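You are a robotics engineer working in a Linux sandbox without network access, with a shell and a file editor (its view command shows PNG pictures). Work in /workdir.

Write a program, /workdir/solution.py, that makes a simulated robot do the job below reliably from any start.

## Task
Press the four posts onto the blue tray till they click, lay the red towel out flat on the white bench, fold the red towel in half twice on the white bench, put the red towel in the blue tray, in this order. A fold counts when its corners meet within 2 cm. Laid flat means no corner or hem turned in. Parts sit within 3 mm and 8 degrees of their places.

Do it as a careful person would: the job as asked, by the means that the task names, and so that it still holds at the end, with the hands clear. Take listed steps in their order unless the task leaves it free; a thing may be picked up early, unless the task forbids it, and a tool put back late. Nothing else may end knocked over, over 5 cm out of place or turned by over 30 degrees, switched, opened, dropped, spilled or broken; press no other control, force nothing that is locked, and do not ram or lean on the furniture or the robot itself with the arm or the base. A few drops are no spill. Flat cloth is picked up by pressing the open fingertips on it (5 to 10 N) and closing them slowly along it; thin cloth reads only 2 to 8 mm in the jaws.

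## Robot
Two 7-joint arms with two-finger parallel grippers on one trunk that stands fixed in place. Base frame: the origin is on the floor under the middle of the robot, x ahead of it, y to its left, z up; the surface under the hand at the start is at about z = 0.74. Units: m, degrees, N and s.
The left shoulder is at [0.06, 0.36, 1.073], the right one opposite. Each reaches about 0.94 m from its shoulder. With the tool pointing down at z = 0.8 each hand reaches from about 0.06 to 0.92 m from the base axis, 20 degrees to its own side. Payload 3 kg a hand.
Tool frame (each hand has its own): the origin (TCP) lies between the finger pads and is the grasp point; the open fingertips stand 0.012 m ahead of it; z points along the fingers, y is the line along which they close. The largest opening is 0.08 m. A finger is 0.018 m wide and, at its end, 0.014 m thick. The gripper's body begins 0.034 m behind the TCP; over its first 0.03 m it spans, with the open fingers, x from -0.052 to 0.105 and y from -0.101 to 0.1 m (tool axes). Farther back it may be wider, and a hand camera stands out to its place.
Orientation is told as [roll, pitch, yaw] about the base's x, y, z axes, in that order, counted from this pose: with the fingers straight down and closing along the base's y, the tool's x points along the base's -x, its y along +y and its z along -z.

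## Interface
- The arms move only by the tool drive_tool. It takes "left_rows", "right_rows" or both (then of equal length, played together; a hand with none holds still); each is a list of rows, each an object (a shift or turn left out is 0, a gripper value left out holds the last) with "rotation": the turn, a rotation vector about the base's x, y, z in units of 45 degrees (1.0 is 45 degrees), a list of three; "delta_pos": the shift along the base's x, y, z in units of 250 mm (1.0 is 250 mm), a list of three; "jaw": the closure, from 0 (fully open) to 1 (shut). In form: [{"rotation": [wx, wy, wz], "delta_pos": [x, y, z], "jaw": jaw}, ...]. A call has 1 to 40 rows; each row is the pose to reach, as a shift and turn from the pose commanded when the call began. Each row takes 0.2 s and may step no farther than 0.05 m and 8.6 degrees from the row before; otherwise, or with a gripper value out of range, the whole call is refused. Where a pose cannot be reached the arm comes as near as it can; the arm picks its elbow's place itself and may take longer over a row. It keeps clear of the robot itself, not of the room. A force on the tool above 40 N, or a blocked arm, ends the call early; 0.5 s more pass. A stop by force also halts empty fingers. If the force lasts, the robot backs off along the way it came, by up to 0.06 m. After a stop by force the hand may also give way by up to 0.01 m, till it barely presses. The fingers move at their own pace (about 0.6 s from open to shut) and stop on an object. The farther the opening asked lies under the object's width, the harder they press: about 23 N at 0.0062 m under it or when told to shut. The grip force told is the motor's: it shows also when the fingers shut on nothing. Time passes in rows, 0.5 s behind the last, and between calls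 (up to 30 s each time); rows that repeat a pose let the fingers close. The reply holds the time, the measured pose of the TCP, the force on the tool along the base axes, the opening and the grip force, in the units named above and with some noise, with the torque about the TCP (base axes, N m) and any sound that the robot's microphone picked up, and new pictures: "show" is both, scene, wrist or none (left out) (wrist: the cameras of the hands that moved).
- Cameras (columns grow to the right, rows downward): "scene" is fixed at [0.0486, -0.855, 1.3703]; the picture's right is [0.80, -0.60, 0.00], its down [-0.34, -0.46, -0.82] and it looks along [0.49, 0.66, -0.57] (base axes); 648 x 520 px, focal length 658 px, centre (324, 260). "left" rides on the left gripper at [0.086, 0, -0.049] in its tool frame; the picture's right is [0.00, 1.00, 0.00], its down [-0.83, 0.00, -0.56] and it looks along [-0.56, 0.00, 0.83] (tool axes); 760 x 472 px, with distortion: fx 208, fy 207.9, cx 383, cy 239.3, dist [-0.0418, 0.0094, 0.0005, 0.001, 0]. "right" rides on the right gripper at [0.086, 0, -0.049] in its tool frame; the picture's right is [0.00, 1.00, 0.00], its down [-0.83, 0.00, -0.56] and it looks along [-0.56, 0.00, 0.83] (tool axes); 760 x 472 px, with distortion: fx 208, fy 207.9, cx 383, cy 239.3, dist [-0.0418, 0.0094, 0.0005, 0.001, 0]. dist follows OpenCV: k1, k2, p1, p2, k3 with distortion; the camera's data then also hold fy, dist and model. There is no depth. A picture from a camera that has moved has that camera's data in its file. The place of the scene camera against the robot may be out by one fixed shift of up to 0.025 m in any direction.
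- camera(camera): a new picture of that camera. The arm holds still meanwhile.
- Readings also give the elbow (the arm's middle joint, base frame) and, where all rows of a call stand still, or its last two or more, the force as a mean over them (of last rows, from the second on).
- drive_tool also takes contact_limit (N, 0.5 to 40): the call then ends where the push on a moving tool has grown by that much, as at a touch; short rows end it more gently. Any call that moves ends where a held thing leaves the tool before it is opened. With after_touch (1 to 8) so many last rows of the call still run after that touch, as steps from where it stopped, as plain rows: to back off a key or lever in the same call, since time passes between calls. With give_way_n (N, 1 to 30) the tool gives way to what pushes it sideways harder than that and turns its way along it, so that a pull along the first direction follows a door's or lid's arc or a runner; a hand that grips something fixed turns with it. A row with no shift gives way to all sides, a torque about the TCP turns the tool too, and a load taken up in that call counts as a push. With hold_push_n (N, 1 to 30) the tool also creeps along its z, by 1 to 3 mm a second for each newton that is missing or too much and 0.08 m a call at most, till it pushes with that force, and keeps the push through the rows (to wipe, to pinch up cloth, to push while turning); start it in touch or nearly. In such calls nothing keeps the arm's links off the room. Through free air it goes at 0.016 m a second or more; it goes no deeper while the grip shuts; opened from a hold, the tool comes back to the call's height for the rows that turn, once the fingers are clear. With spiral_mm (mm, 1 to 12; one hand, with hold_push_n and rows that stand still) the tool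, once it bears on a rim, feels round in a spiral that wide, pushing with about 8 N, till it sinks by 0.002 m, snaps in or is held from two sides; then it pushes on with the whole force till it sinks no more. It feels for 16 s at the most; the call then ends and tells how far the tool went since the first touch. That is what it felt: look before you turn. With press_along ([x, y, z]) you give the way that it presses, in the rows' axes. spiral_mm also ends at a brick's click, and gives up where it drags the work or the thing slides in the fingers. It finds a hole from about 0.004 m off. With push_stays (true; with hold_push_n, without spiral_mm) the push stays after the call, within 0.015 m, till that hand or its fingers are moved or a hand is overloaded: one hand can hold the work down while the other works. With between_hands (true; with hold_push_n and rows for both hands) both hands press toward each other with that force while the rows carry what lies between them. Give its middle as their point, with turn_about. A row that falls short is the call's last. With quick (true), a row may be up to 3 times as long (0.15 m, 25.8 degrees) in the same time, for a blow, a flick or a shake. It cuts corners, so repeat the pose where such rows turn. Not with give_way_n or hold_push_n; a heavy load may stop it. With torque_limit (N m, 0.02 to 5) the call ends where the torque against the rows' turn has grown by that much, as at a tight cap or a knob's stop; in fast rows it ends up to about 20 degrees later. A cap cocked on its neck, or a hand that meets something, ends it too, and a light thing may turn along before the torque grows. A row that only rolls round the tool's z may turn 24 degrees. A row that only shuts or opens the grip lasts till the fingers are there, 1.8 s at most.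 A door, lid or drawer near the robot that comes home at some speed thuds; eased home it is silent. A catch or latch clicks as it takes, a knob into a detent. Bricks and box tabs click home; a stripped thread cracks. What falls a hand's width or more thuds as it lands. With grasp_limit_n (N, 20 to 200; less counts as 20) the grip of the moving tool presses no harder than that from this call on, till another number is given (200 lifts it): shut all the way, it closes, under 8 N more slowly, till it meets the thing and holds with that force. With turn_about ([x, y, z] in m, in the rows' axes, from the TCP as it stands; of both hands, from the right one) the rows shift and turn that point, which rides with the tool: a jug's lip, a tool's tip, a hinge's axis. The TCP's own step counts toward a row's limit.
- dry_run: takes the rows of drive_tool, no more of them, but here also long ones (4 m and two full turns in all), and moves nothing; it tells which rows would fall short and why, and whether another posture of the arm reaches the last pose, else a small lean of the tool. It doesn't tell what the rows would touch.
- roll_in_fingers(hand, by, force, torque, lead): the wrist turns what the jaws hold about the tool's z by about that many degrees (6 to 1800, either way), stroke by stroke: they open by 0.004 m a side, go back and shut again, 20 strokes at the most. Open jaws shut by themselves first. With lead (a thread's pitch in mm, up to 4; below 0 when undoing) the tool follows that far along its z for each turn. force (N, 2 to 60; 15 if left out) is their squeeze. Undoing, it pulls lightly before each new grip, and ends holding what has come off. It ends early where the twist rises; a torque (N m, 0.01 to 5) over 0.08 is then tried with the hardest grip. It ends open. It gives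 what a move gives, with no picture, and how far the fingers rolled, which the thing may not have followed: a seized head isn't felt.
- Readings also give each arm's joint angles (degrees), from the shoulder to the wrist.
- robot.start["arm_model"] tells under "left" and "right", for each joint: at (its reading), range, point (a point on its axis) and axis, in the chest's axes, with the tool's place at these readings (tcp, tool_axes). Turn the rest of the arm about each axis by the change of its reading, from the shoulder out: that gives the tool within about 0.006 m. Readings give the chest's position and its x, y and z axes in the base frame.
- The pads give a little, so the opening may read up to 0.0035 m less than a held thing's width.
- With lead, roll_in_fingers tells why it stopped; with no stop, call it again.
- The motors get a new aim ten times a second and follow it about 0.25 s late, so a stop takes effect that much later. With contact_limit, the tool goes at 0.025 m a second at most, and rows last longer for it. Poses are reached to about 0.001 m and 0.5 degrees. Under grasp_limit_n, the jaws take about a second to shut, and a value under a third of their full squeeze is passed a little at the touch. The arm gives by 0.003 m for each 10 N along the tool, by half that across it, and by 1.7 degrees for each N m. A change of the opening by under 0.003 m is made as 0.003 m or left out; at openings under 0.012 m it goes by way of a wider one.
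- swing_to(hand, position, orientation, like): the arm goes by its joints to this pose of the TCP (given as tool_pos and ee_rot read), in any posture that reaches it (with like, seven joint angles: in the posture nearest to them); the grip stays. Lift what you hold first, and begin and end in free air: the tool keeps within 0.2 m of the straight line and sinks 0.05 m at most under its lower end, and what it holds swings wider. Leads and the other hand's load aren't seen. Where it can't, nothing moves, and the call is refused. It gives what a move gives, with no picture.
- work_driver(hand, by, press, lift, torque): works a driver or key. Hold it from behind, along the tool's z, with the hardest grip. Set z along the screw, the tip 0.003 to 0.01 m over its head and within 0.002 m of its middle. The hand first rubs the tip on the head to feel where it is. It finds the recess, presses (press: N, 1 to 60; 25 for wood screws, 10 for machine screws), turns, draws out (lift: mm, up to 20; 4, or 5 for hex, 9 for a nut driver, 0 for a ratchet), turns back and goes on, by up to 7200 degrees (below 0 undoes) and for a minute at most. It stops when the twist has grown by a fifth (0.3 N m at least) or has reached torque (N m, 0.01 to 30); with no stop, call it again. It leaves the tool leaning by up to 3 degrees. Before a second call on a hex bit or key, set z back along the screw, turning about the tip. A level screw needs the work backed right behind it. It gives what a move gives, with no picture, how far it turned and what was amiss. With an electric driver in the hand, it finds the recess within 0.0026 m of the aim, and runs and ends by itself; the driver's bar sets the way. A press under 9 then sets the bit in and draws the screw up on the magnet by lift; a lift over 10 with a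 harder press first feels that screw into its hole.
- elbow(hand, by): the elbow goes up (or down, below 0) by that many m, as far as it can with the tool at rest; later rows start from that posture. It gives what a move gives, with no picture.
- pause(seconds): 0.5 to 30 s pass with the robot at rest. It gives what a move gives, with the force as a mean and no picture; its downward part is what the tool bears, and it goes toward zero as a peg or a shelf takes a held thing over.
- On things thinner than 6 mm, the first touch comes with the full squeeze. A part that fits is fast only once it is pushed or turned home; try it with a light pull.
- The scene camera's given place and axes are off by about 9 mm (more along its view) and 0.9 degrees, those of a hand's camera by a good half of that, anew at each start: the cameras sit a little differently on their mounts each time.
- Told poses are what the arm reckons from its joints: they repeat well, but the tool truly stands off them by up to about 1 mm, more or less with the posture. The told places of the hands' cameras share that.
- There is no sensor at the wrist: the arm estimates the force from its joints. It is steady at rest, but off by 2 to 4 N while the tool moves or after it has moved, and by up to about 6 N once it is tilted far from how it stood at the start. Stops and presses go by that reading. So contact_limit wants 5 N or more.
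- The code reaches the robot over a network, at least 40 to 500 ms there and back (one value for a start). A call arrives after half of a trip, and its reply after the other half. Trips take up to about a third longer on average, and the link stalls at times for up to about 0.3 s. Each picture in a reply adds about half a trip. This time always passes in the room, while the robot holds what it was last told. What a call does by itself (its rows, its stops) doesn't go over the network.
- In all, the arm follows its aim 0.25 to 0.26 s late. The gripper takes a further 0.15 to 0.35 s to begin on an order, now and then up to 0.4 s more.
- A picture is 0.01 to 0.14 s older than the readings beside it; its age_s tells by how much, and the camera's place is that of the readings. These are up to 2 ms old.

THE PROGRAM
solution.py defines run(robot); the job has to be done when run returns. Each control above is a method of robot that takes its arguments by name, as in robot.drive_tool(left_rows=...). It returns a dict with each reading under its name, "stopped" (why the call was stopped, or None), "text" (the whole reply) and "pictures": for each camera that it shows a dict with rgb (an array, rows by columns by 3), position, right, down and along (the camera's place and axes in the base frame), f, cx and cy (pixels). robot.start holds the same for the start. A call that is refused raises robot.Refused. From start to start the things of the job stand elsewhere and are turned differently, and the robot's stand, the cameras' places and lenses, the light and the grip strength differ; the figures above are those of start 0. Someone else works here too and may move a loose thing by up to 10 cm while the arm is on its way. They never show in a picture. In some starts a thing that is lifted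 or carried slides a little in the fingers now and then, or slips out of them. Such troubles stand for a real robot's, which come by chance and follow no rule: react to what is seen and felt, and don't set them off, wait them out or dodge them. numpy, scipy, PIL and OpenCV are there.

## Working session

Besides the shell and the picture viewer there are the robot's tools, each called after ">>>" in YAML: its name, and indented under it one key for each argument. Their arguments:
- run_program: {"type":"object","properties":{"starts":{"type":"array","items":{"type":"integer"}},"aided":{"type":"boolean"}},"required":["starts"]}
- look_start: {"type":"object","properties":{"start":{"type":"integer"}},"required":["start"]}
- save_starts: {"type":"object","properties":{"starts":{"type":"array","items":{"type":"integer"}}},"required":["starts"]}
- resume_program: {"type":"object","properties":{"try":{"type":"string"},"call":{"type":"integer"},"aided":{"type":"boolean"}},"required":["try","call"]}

Start 0 reads:
time_s: 0.0
left_tool_pos: [0.5243, 0.0837, 1.0071]
left_ee_rot: [0.0, 0.0, 0.2]
left_ft_force: [0.0, 0.0, 0.0]
left_ft_torque: [0.0, 0.0, 0.0]
left_grip_width: 0.08
left_grip_force: 0.0
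left_joint angles: [26.8, 2.9, 4.0, 124.9, -0.2, 52.2, 31.1]
left_elbow: [0.1452, 0.3109, 1.384]
right_tool_pos: [0.4815, -0.3146, 1.0553]
right_ee_rot: [0.0, -0.1, 0.1]
right_ft_force: [0.0, 0.0, 0.0]
right_ft_torque: [0.0, 0.0, 0.0]
right_grip_width: 0.08
right_grip_force: 0.1
right_joint angles: [1.0, -20.5, 4.9, 142.8, 2.1, 57.6, 4.4]
right_elbow: [0.0262, -0.3542, 1.398]
chest position: [0.0001, -0.0002, 1.0729]
chest axes: [[1.0, 0.0004, 0.0], [-0.0004, 1.0, 0.0], [0.0, 0.0, 1.0]]
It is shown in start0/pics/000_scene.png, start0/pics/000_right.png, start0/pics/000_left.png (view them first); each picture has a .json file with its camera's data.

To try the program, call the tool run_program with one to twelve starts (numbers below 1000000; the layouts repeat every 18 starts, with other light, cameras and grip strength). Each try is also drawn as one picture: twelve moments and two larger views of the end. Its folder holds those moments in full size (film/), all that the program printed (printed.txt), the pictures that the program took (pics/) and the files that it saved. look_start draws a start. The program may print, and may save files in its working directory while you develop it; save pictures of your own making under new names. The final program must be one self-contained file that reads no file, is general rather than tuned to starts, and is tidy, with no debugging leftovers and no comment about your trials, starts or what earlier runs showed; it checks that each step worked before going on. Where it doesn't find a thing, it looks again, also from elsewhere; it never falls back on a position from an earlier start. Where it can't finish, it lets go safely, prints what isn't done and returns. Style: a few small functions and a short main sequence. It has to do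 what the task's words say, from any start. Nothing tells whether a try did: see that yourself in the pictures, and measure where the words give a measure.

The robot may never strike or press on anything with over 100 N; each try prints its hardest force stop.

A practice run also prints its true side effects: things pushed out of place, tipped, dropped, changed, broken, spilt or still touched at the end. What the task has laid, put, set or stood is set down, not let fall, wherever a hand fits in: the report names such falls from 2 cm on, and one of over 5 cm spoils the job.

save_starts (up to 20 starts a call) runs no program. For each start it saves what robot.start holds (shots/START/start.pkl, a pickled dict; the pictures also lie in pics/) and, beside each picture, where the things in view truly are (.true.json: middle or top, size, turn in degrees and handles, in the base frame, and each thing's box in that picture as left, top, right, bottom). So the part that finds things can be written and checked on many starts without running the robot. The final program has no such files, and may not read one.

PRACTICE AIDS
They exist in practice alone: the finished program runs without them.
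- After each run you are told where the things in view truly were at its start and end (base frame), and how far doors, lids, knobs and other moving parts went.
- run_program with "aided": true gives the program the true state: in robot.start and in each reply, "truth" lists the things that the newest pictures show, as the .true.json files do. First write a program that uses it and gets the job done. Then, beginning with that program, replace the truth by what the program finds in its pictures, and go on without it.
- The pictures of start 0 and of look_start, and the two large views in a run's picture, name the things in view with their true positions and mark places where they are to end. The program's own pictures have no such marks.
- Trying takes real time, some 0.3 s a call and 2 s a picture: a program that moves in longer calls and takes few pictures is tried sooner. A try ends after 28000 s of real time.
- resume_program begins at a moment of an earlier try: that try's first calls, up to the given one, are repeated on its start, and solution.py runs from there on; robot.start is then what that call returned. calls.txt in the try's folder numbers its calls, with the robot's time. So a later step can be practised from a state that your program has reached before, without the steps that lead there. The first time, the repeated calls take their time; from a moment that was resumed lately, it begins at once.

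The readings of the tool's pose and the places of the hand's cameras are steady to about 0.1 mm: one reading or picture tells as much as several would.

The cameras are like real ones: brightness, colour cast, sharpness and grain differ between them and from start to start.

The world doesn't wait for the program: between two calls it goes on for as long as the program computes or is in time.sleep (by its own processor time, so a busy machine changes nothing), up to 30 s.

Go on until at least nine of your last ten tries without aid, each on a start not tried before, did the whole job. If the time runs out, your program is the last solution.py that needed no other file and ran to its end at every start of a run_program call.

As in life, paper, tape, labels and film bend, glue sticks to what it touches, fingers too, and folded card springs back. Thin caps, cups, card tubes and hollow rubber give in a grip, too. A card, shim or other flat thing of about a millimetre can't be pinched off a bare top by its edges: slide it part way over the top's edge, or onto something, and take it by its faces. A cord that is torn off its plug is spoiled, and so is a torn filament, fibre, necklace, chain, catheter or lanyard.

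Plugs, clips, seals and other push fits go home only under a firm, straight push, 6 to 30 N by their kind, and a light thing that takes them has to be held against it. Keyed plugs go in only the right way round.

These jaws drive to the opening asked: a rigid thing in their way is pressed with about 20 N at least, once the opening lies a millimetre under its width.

```bash
cd /workdir; ls -laR . | head -50; cat start0/pics/*.json; nproc; free -g; python3 -V
```

```text
.:
total 16
drwxr-xr-x  4 agent agent 4096 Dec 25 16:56 .
drwxr-xr-x 22 root  root  4096 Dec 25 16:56 ..
drwxr-xr-x  2 agent agent 4096 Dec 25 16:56 pics
drwxr-xr-x  3 agent agent 4096 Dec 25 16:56 start0

./pics:
total 8
drwxr-xr-x 2 agent agent 4096 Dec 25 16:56 .
drwxr-xr-x 4 agent agent 4096 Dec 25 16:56 ..

./start0:
total 12
drwxr-xr-x 3 agent agent 4096 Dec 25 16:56 .
drwxr-xr-x 4 agent agent 4096 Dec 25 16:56 ..
drwxr-xr-x 2 agent agent 4096 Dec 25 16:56 pics

./start0/pics:
total 1580
drwxr-xr-x 2 agent agent   4096 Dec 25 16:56 .
drwxr-xr-x 3 agent agent   4096 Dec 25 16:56 ..
-rw-r--r-- 1 agent agent    269 Jan  1  1970 000_left.json
-rw-r--r-- 1 agent agent 536130 Jan  1  1970 000_left.png
-rw-r--r-- 1 agent agent    271 Jan  1  1970 000_right.json
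-rw-r--r-- 1 agent agent 536354 Jan  1  1970 000_right.png
-rw-r--r-- 1 agent agent    197 Jan  1  1970 000_scene.json
-rw-r--r-- 1 agent agent 521890 Jan  1  1970 000_scene.png
{"position": [0.4377, 0.083, 1.0562], "right": [-0.003, 1.0, -0.0005], "down": [0.828, 0.0028, 0.5609], "along": [0.5608, 0.0013, -0.828], "f": 208.0, "cx": 383.0, "cy": 239.3, "fy": 207.9, "dist": [-0.0418, 0.0094, 0.0005, 0.001, 0], "model": "radial", "age_s": 0.044}{"position": [0.396, -0.314, 1.1032], "right": [-0.0016, 1.0, 0.0003], "down": [0.8271, 0.0012, 0.5621], "along": [0.5621, 0.0011, -0.8271], "f": 208.0, "cx": 383.0, "cy": 239.3, "fy": 207.9, "dist": [-0.0418, 0.0094, 0.0005, 0.001, 0], "model": "radial", "age_s": 0.052}{"position": [0.0486, -0.855, 1.3703], "right": [0.8019, -0.5974, 0.0], "down": [-0.343, -0.4604, -0.8188], "along": [0.4891, 0.6566, -0.5741], "f": 657.6, "cx": 324.0, "cy": 260.0, "age_s": 0.043}2
               total        used        free      shared  buff/cache   available
Mem:               3           0           3           0           0           3
Swap:              0           0           0
Python 3.13.15
```

View /workdir/start0/pics/000_scene.png

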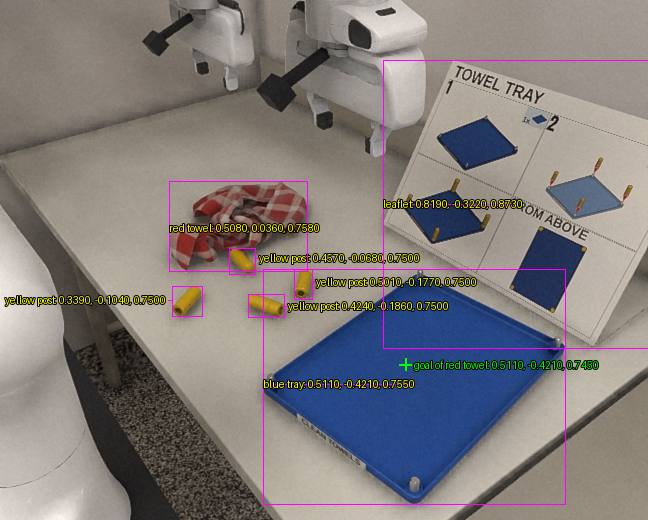

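View /workdir/start0/pics/000_right.png

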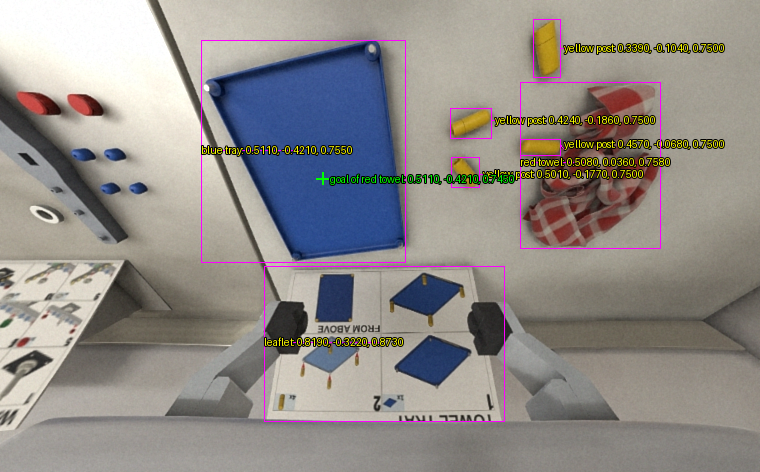

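View /workdir/start0/pics/000_left.png

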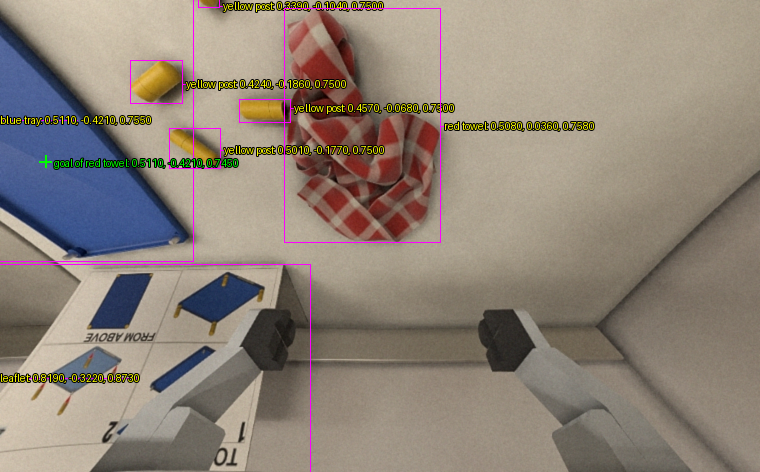

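>>> save_starts:
  starts: [0,1,2,3,4,5,6,7,8,9,10,11,12,13,14,15,16,17]

```text
shots/0: start.pkl, pics/000_scene.true.json, pics/000_right.true.json, pics/000_left.true.json
shots/1: start.pkl, pics/000_scene.true.json, pics/000_right.true.json, pics/000_left.true.json
shots/2: start.pkl, pics/000_scene.true.json, pics/000_right.true.json, pics/000_left.true.json
shots/3: start.pkl, pics/000_scene.true.json, pics/000_right.true.json, pics/000_left.true.json
shots/4: start.pkl, pics/000_scene.true.json, pics/000_right.true.json, pics/000_left.true.json
shots/5: start.pkl, pics/000_scene.true.json, pics/000_right.true.json, pics/000_left.true.json
shots/6: start.pkl, pics/000_scene.true.json, pics/000_right.true.json, pics/000_left.true.json
shots/7: start.pkl, pics/000_scene.true.json, pics/000_right.true.json, pics/000_left.true.json
shots/8: start.pkl, pics/000_scene.true.json, pics/000_right.true.json, pics/000_left.true.json
shots/9: start.pkl, pics/000_scene.true.json, pics/000_right.true.json, pics/000_left.true.json
shots/10: start.pkl, pics/000_scene.true.json, pics/000_right.true.json, pics/000_left.true.json
shots/11: start.pkl, pics/000_scene.true.json, pics/000_right.true.json, pics/000_left.true.json
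shots/12: start.pkl, pics/000_scene.true.json, pics/000_right.true.json, pics/000_left.true.json
shots/13: start.pkl, pics/000_scene.true.json, pics/000_right.true.json, pics/000_left.true.json
shots/14: start.pkl, pics/000_scene.true.json, pics/000_right.true.json, pics/000_left.true.json
shots/15: start.pkl, pics/000_scene.true.json, pics/000_right.true.json, pics/000_left.true.json
shots/16: start.pkl, pics/000_scene.true.json, pics/000_right.true.json, pics/000_left.true.json
shots/17: start.pkl, pics/000_scene.true.json, pics/000_right.true.json, pics/000_left.true.json
```

```bash
cd /workdir; ls -R shots/0; cat shots/0/pics/000_scene.true.json; python3 -c "
import pickle
s=pickle.load(open('shots/0/start.pkl','rb'))
for k,v in s.items():
    if k=='pictures':
        for c,p in v.items(): print(c,{a:(b if a!='rgb' else b.shape) for a,b in p.items()})
    else: print(k,v)
"; pip list 2>/dev/null; which gcc g++ cc
```

```text
shots/0:
pics
start.pkl

shots/0/pics:
000_left.json
000_left.png
000_left.true.json
000_right.json
000_right.png
000_right.true.json
000_scene.json
000_scene.png
000_scene.true.json
{"time_s": 0.0, "things": [{"name": "blue tray", "centre": [0.511, -0.421, 0.755], "size": [0.25, 0.33, 0.03], "yaw": -81.0, "tilt": 0, "foot_top_z": [0.74, 0.77], "box": [263, 269, 565, 504]}, {"name": "yellow post", "centre": [0.457, -0.068, 0.75], "size": [0.021, 0.021, 0.056], "yaw": -92.0, "tilt": 90, "foot_top_z": [0.74, 0.761], "box": [229, 248, 255, 274]}, {"name": "yellow post", "centre": [0.501, -0.177, 0.75], "size": [0.021, 0.021, 0.056], "yaw": 47.0, "tilt": 90, "foot_top_z": [0.74, 0.761], "box": [294, 269, 312, 299]}, {"name": "yellow post", "centre": [0.424, -0.186, 0.75], "size": [0.021, 0.021, 0.056], "yaw": 113.0, "tilt": 90, "foot_top_z": [0.74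, 0.761], "box": [248, 294, 284, 317]}, {"name": "yellow post", "centre": [0.339, -0.104, 0.75], "size": [0.021, 0.021, 0.056], "yaw": 32.0, "tilt": 90, "foot_top_z": [0.74, 0.761], "box": [172, 286, 202, 316]}, {"name": "red towel", "centre": [0.508, 0.036, 0.758], "corners": [[0.477, 0.145, 0.751], [0.378, -0.022, 0.741], [0.594, -0.04, 0.741], [0.627, 0.139, 0.747]], "top_z": 0.804, "own_corners": [[0.378, -0.022, 0.741], [0.45, 0.011, 0.741], [0.53, -0.005, 0.776], [0.538, 0.159, 0.741]], "lies_open": 0.22, "box": [169, 181, 307, 271]}, {"name": "white bench", "top": [0.593, 0.02, 0.74], "size": [1.23, 0.676], "yaw": 90.0}, {"name": "towel tray", "top": [0.511, -0.421, 0.745], "size": [0.244, 0.324], "yaw": -81.0}, {"name": "leaflet", "centre": [0.819, -0.322, 0.873], "size": [0.42, 0.193, 0.265], "yaw": -88.0, "tilt": 0, "foot_top_z": [0.74, 1.005], "box": [383, 60, 648, 348]}]}stopped None
text time_s: 0.0
left_tool_pos: [0.5243, 0.0837, 1.0071]
left_ee_rot: [0.0, 0.0, 0.2]
left_ft_force: [0.0, 0.0, 0.0]
left_ft_torque: [0.0, 0.0, 0.0]
left_grip_width: 0.08
left_grip_force: 0.0
left_joint angles: [26.8, 2.9, 4.0, 124.9, -0.2, 52.2, 31.1]
left_elbow: [0.1452, 0.3109, 1.384]
right_tool_pos: [0.4815, -0.3146, 1.0553]
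right_ee_rot: [0.0, -0.1, 0.1]
right_ft_force: [0.0, 0.0, 0.0]
right_ft_torque: [0.0, 0.0, 0.0]
right_grip_width: 0.08
right_grip_force: 0.1
right_joint angles: [1.0, -20.5, 4.9, 142.8, 2.1, 57.6, 4.4]
right_elbow: [0.0262, -0.3542, 1.398]
chest position: [0.0001, -0.0002, 1.0729]
chest axes: [[1.0, 0.0004, 0.0], [-0.0004, 1.0, 0.0], [0.0, 0.0, 1.0]]
time_s 0.0
left_tool_pos [0.5243, 0.0837, 1.0071]
left_ee_rot [0.0, 0.0, 0.2]
left_ft_force [0.0, 0.0, 0.0]
left_ft_torque [0.0, 0.0, 0.0]
left_grip_width 0.08
left_grip_force 0.0
left_joint angles [26.8, 2.9, 4.0, 124.9, -0.2, 52.2, 31.1]
left_elbow [0.1452, 0.3109, 1.384]
right_tool_pos [0.4815, -0.3146, 1.0553]
right_ee_rot [0.0, -0.1, 0.1]
right_ft_force [0.0, 0.0, 0.0]
right_ft_torque [0.0, 0.0, 0.0]
right_grip_width 0.08
right_grip_force 0.1
right_joint angles [1.0, -20.5, 4.9, 142.8, 2.1, 57.6, 4.4]
right_elbow [0.0262, -0.3542, 1.398]
chest position [0.0001, -0.0002, 1.0729]
chest axes [[1.0, 0.0004, 0.0], [-0.0004, 1.0, 0.0], [0.0, 0.0, 1.0]]
scene {'position': array([ 0.0486, -0.855 ,  1.3703]), 'right': array([ 0.8019, -0.5974,  0.    ]), 'down': array([-0.343 , -0.4604, -0.8188]), 'along': array([ 0.4891,  0.6566, -0.5741]), 'f': 657.6, 'cx': 324.0, 'cy': 260.0, 'age_s': 0.043, 'rgb': (520, 648, 3)}
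right {'position': array([ 0.396 , -0.314 ,  1.1032]), 'right': array([-1.6e-03,  1.0e+00,  3.0e-04]), 'down': array([0.8271, 0.0012, 0.5621]), 'along': array([ 0.5621,  0.0011, -0.8271]), 'f': 208.0, 'cx': 383.0, 'cy': 239.3, 'fy': 207.9, 'dist': array([-0.0418,  0.0094,  0.0005,  0.001 ,  0.    ]), 'model': 'radial', 'age_s': 0.052, 'rgb': (472, 760, 3)}
left {'position': array([0.4377, 0.083 , 1.0562]), 'right': array([-3.e-03,  1.e+00, -5.e-04]), 'down': array([0.828 , 0.0028, 0.5609]), 'along': array([ 0.5608,  0.0013, -0.828 ]), 'f': 208.0, 'cx': 383.0, 'cy': 239.3, 'fy': 207.9, 'dist': array([-0.0418,  0.0094,  0.0005,  0.001 ,  0.    ]), 'model': 'radial', 'age_s': 0.044, 'rgb': (472, 760, 3)}
arm_model {'left': {'at': [26.83, 2.94, 3.96, 124.89, -0.24, 52.2, 31.12], 'range': [[-164.0, 164.0], [-99.0, 99.0], [-164.0, 164.0], [6.0, 174.0], [-164.0, 164.0], [-33.0, 179.0], [-209.0, 119.0]], 'point': [[0.06, 0.36, 0.0], [0.06, 0.36, 0.0], [0.0745, 0.3527, 0.3156], [0.1452, 0.3105, 0.3114], [0.449, 0.1289, 0.1411], [0.449, 0.1289, 0.1411], [0.5245, 0.0837, 0.0341]], 'axis': [[0.0, 0.0, -1.0], [0.4513, 0.8924, 0.0], [-0.0458, 0.0231, -0.9987], [0.5117, 0.8591, -0.0035], [-0.6776, 0.4061, 0.6132], [0.5139, 0.8579, -0.0003], [0.0004, 0.0001, 1.0]], 'slides': [False, False, False, False, False, False, False], 'tcp': [0.5244, 0.0836, -0.0659], 'tool_axes': [[-1.0, -0.0034, 0.0004], [-0.0034, 1.0, -0.0001], [-0.0004, -0.0001, -1.0]]}, 'right': {'at': [1.04, -20.53, 4.86, 142.77, 2.05, 57.64, 4.4], 'range': [[-164.0, 164.0], [-99.0, 99.0], [-164.0, 164.0], [6.0, 174.0], [-164.0, 164.0], [-33.0, 179.0], [-209.0, 119.0]], 'point': [[0.06, -0.36, 0.0], [0.06, -0.36, 0.0], [-0.0508, -0.362, 0.2959], [0.0261, -0.3536, 0.3248], [0.3933, -0.3217, 0.1893], [0.3933, -0.3217, 0.1893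], [0.4812, -0.3148, 0.0824]], 'axis': [[0.0, 0.0, 1.0], [-0.0181, 0.9998, 0.0], [-0.3506, -0.0064, 0.9365], [-0.0973, 0.9948, -0.0297], [0.8427, 0.0665, -0.5342], [-0.0783, 0.9969, 0.0006], [0.0011, 0.0007, -1.0]], 'slides': [False, False, False, False, False, False, False], 'tcp': [0.4813, -0.3147, -0.0176], 'tool_axes': [[-1.0, -0.0015, -0.0011], [-0.0015, 1.0, 0.0007], [0.0011, 0.0007, -1.0]]}}which: no gcc in (/usr/local/sbin:/usr/local/bin:/usr/sbin:/usr/bin:/sbin:/bin)
which: no g++ in (/usr/local/sbin:/usr/local/bin:/usr/sbin:/usr/bin:/sbin:/bin)
which: no cc in (/usr/local/sbin:/usr/local/bin:/usr/sbin:/usr/bin:/sbin:/bin)
```

```bash
cd /workdir; mkdir -p v; python3 -c "
import cv2,numpy as np
for g in range(2):
    ims=[cv2.imread(f'shots/{i}/pics/000_scene.png') for i in range(g*9,g*9+9)]
    cv2.imwrite(f'v/m{g}.png',np.vstack([np.hstack(ims[r*3:r*3+3]) for r in range(3)]))
"
```

```text
(no output)
```

View /workdir/v/m0.png

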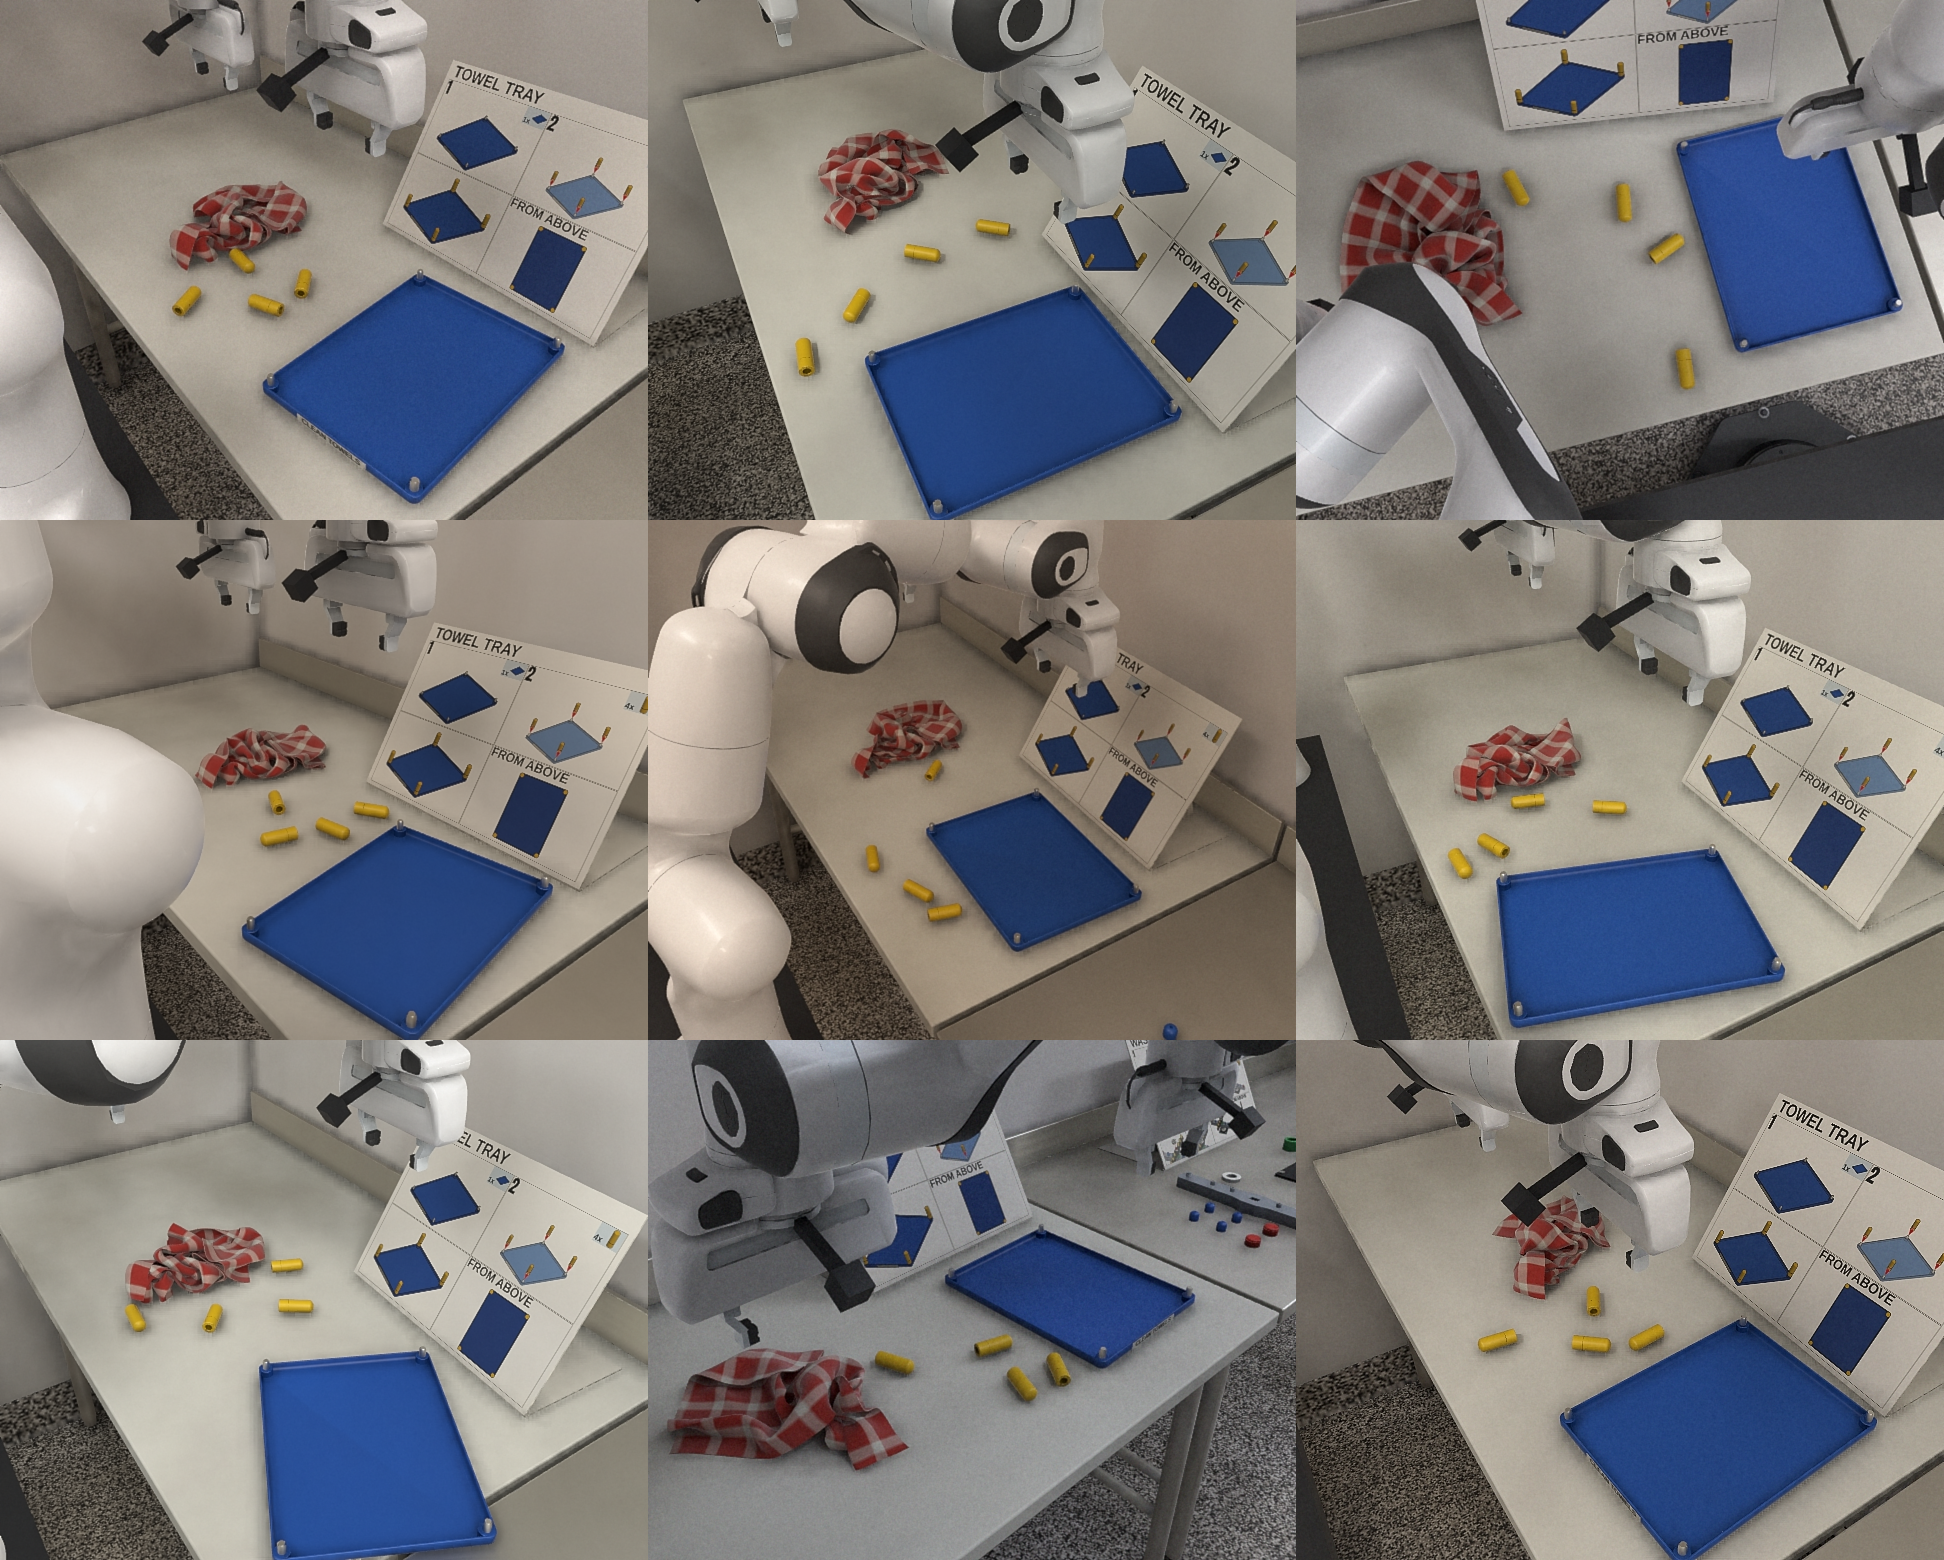

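View /workdir/v/m1.png

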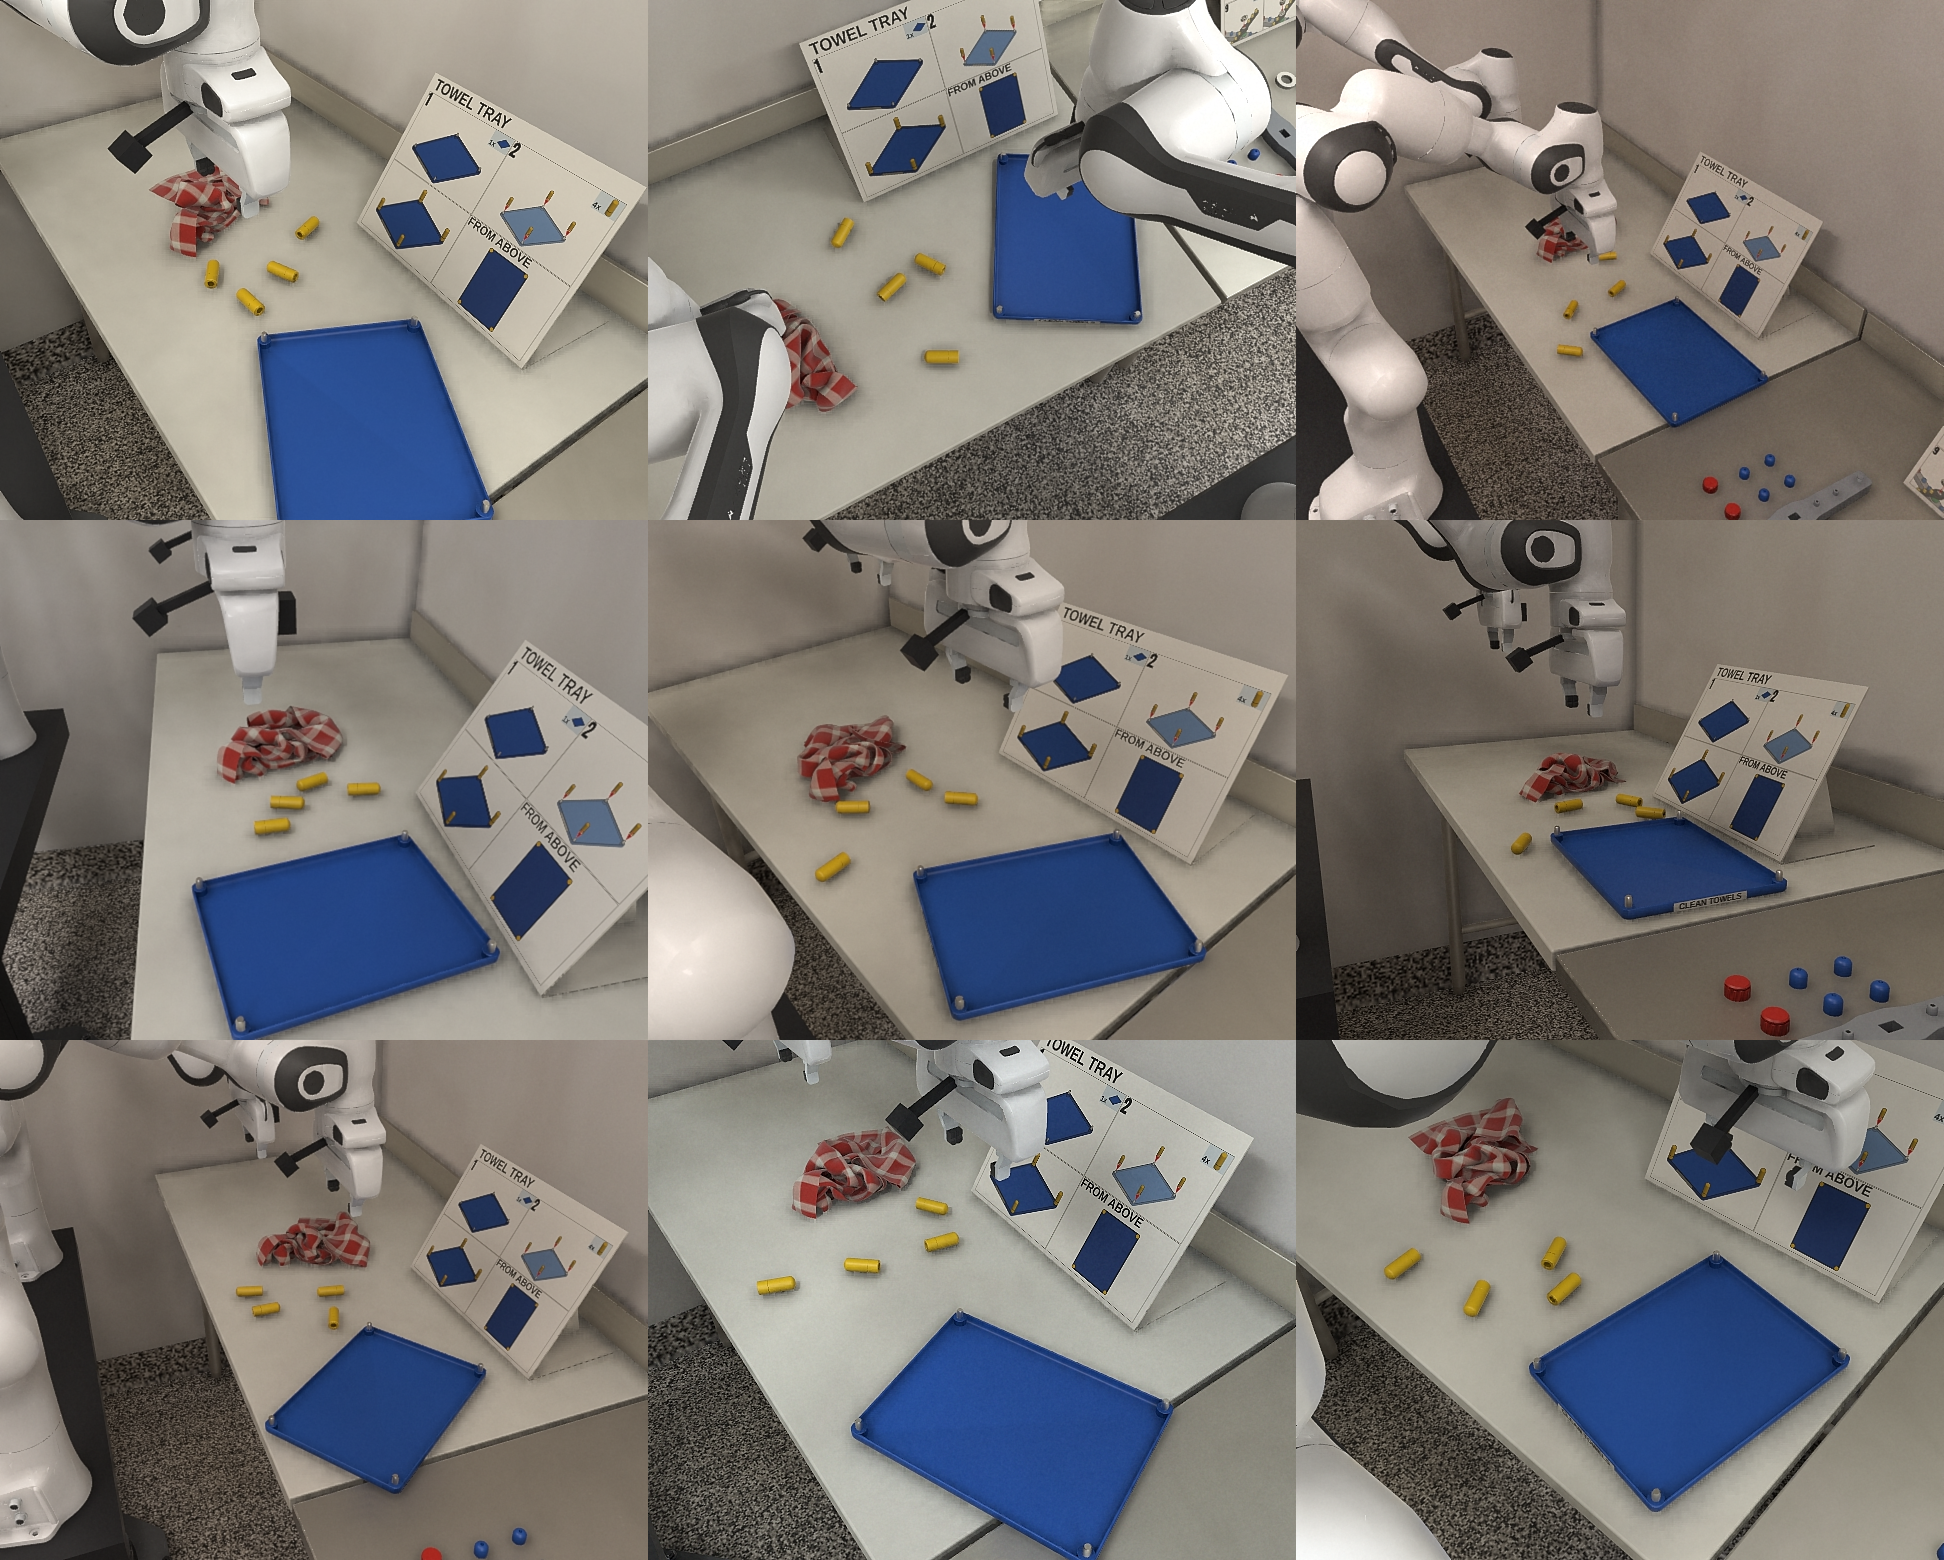

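```bash
mkdir -p /workdir/dev; cd /workdir; cat > dev/base0.py <<'EOF'
import time, pickle, os
import numpy as np, cv2
from scipy.spatial.transform import Rotation as Rot
DOWN = np.diag([-1.0, 1.0, -1.0])
def rotz(d): return Rot.from_euler('z', d, degrees=True).as_matrix()
def roty(d): return Rot.from_euler('y', d, degrees=True).as_matrix()
def rotx(d): return Rot.from_euler('x', d, degrees=True).as_matrix()
def down(yaw=0, tilt=0): return rotz(yaw) @ roty(tilt) @ DOWN
class Rig:
    def __init__(s, robot):
        s.robot = robot; s.r = dict(robot.start); s.n = 0; s.t0 = time.time()
    def upd(s, r):
        s.r.update(r); return r
    def pos(s, h): return np.array(s.r[h + '_tool_pos'], float)
    def rot(s, h): return Rot.from_euler('xyz', s.r[h + '_ee_rot'], degrees=True).as_matrix() @ DOWN
    def go(s, goals, step=0.045, jaw=None, hold=0, **kw):
        """goals: hand -> (pos, rot)"""
        n = 1
        for h, (p, R) in goals.items():
            R = s.rot(h) if R is None else R
            n = max(n, int(np.ceil(np.linalg.norm(np.array(p) - s.pos(h)) / step)), int(np.ceil(np.degrees(Rot.from_matrix(R @ s.rot(h).T).magnitude()) / 8)))
        while True:
            m = min(n, 40 - hold); rows = {}
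            for h, (p, R) in goals.items():
                d = np.array(p) - s.pos(h); w = np.zeros(3) if R is None else Rot.from_matrix(R @ s.rot(h).T).as_rotvec(degrees=True)
                rr = [dict(delta_pos=list(map(float, d * min(i, m) / n / .25)), rotation=list(map(float, w * min(i, m) / n / 45))) for i in range(1, m + 1 + hold)]
                if jaw is not None:
                    for x in rr: x['jaw'] = jaw
                rows[h + '_rows'] = rr
            r = s.upd(s.robot.drive_tool(**rows, **kw))
            n -= m
            if r['stopped']: print('STOP', r['stopped'])
            if n <= 0 or r['stopped']: return r
    def move(s, h, p, R=None, **kw): return s.go({h: (p, R)}, **kw)
    def jaws(s, h, seq, **kw):
        return s.upd(s.robot.drive_tool(**{h + '_rows': [dict(jaw=float(j)) for j in seq]}, **kw))
    def pic(s, c, name=None):
        r = s.robot.camera(camera=c); s.upd(r)
        p = r['pictures'][c]
        s.n += 1
        pickle.dump((p, r.get('truth'), {k: v for k, v in s.r.items() if k not in ('pictures', 'truth')}), open(f'p{s.n:03d}_{name or c}.pkl', 'wb'))
        return p
    def say(s, h, tag=''):
        print(tag, 't=%.1f real=%.0f' % (s.r['time_s'], time.time() - s.t0), s.r[h + '_tool_pos'], s.r[h + '_ee_rot'], 'F', s.r[h + '_ft_force'], 'w', s.r[h + '_grip_width'], s.r[h + '_joint angles'])
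EOF
cat dev/base0.py - > solution.py <<'EOF'
def run(robot):
    g = Rig(robot)
    T = robot.start['truth']
    print(type(T), T if not isinstance(T, dict) else T.keys())
    r = g.move('right', [0.47, -0.186, 0.85], down(0)); g.say('right'); print(r['text']); print(r.keys())
    r = robot.camera(camera='right'); print(r['text']); print(r.keys())
    g.move('right', [0.424, -0.186, 0.79], down(23)); g.pic('right')
    g.move('right', [0.424, -0.186, 0.86], down(0))
    g.move('right', [0.37, -0.33, 0.86], down(0))
    g.move('right', [0.37, -0.33, 0.79], down(0)); g.pic('right')
    g.move('right', [0.45, -0.33, 1.0], down(0))
    g.move('right', [0.6, -0.33, 1.0], down(0)); g.pic('right')
    g.move('right', [0.45, -0.4, 1.05], down(0))
    g.move('left', [0.55, 0.04, 0.9], down(0, 30)); g.pic('left'); g.say('left')
    g.move('left', [0.40, 0.0, 0.85], down(0)); g.say('left')
    r = g.move('left', [0.40, 0.0, 0.765], down(0), jaw=0.3); g.say('left'); g.pic('left')
    r = g.move('left', [0.40, 0.0, 0.745], down(0), contact_limit=6); g.say('left'); print(r['text'])
    r = g.jaws('left', list(np.linspace(.3, 1, 8)) + [1, 1], hold_push_n=7); g.say('left'); print(r['text']); g.pic('left')
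    g.move('left', [0.45, 0.1, 0.95], down(0)); g.say('left'); g.pic('scene'); g.pic('left')
    g.move('left', [0.45, 0.2, 1.35], down(0)); g.say('left'); g.pic('scene'); g.pic('left')
    g.move('right', [0.45, -0.15, 1.0], down(90, -50)); g.say('right'); g.pic('right')
EOF
```

```text
(no output)
```

>>> run_program:
  starts: [0]
  aided: true

```text
start 0: the program ran to its end; ended at 33 s after 28 calls; force stops 0; side effects: none; picture: runs/002_start0/film.png
truly, at the start (base frame, m): blue tray middle [0.511, -0.421, 0.755], turned -81.0 degrees; yellow post middle [0.457, -0.068, 0.75], turned -92.0 degrees; yellow post middle [0.501, -0.177, 0.75], turned 47.0 degrees; yellow post middle [0.424, -0.186, 0.75], turned 113.0 degrees; yellow post middle [0.339, -0.104, 0.75], turned 32.0 degrees; red towel middle [0.508, 0.036, 0.758], its own corners [[0.378, -0.022, 0.741], [0.45, 0.011, 0.741], [0.53, -0.005, 0.776], [0.538, 0.159, 0.741]], 22% lying open; white bench top [0.593, 0.02, 0.74], turned 90.0 degrees; towel tray top [0.511, -0.421, 0.745], turned -81.0 degrees; leaflet middle [0.819, -0.322, 0.873], turned -88.0 degrees
truly, at the end (base frame, m): blue tray middle [0.511, -0.421, 0.755], turned -81.0 degrees; yellow post middle [0.457, -0.068, 0.75], turned -92.0 degrees; yellow post middle [0.501, -0.177, 0.75], turned 47.0 degrees; yellow post middle [0.424, -0.186, 0.75], turned 113.0 degrees; yellow post middle [0.339, -0.104, 0.75], turned 32.0 degrees; red towel middle [0.488, 0.094, 0.755], its own corners [[0.453, 0.131, 0.748], [0.337, 0.078, 0.743], [0.518, 0.01, 0.744], [0.54, 0.16, 0.741]], 28% lying open; white bench top [0.593, 0.02, 0.74], turned 90.0 degrees; towel tray top [0.511, -0.421, 0.745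], turned -81.0 degrees; leaflet middle [0.819, -0.322, 0.873], turned -88.0 degrees
.0007, 0.7578] [0.5, 0.1, 0.1] F [-0.2, -0.2, 1.4] w 0.056 [42.5, 28.6, 3.2, 135.2, -6.3, 16.7, 51.4]
time_s: 19.7
left_tool_pos: [0.4009, -0.0007, 0.7578]
left_ee_rot: [0.5, 0.1, 0.1]
left_ft_force: [-0.2, -0.2, 1.4]
left_ft_torque: [0.01, 0.02, 0.12]
left_grip_width: 0.056
left_grip_force: 0.0
left_joint angles: [42.5, 28.6, 3.2, 135.2, -6.3, 16.7, 51.4]
left_elbow: [0.222, 0.2058, 1.311]
right_tool_pos: [0.4492, -0.3996, 1.0493]
right_ee_rot: [0.1, 0.1, -0.3]
right_ft_force: [-1.1, 0.4, 2.1]
right_ft_torque: [-0.14, -0.14, -0.07]
right_grip_width: 0.08
right_grip_force: 0.0
right_joint angles: [-9.0, -26.1, 3.0, 148.5, 1.7, 57.6, -6.8]
right_elbow: [-0.0033, -0.3459, 1.3932]
left joints allow a turn about the tool's z of: [300.0, -120.0]
chest position: [-0.0, -0.0001, 1.0729]
chest axes: [[1.0, 0.0, 0.0001], [0.0, 1.0, -0.0001], [-0.0001, 0.0001, 1.0]]
stopped in row 1 (left hand): the force on the tool changed by as much as was asked; the commanded pose now lies on the row's line, as far along as the tool got
 t=22.9 real=63 [0.4006, -0.0021, 0.7577] [-0.1, 0.0, 0.2] F [-0.5, -1.6, 2.7] w 0.0081 [42.2, 28.7, 3.6, 135.3, -5.9, 16.2, 51.2]
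time_s: 22.9
left_tool_pos: [0.4006, -0.0021, 0.7577]
left_ee_rot: [-0.1, 0.0, 0.2]
left_ft_force: [-0.5, -1.6, 2.7]
left_mean force: [-0.44, 0.3, 5.92]
left_ft_torque: [0.14, 0.12, -0.1]
left_grip_width: 0.0081
left_grip_force: 0.6
left_joint angles: [42.2, 28.7, 3.6, 135.3, -5.9, 16.2, 51.2]
left_elbow: [0.2229, 0.206, 1.311]
right_tool_pos: [0.4493, -0.3996, 1.0492]
right_ee_rot: [0.1, 0.1, -0.3]
right_ft_force: [-1.0, 0.5, 1.9]
right_mean force: [-0.99, 0.36, 2.04]
right_ft_torque: [-0.16, -0.12, -0.05]
right_grip_width: 0.08
right_grip_force: 0.1
right_joint angles: [-9.0, -26.1, 3.0, 148.5, 1.7, 57.6, -6.8]
right_elbow: [-0.0033, -0.3459, 1.3932]
left joints allow a turn about the tool's z of: [300.0, -120.0]
chest position: [-0.0, -0.0002, 1.0729]
chest axes: [[1.0, 0.0, 0.0001], [0.0, 1.0, 0.0], [-0.0001, 0.0, 1.0]]
stopped in row 7 (left hand): the held thing left the tool; the commanded pose is now the measured one
 t=25.6 real=81 [0.4506, 0.1003, 0.9493] [-0.1, 0.1, 0.2] F [-0.6, 0.5, -0.5] w 0.0081 [29.8, -2.8, 3.8, 141.9, 0.5, 40.9, 33.5]
 t=28.9 real=99 [0.4506, 0.1996, 1.3503] [-0.1, 0.0, -0.4] F [-0.8, 0.0, -0.2] w 0.0081 [26.4, -19.1, -3.1, 97.4, -0.9, 101.7, 22.9]
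 t=32.8 real=106 [0.4501, -0.1505, 1.0005] [-0.1, -50.0, 89.9] F [-0.9, -0.4, 0.2] w 0.08 [47.2, -15.8, -31.4, 151.5, 62.6, 45.6, -121.5]
```

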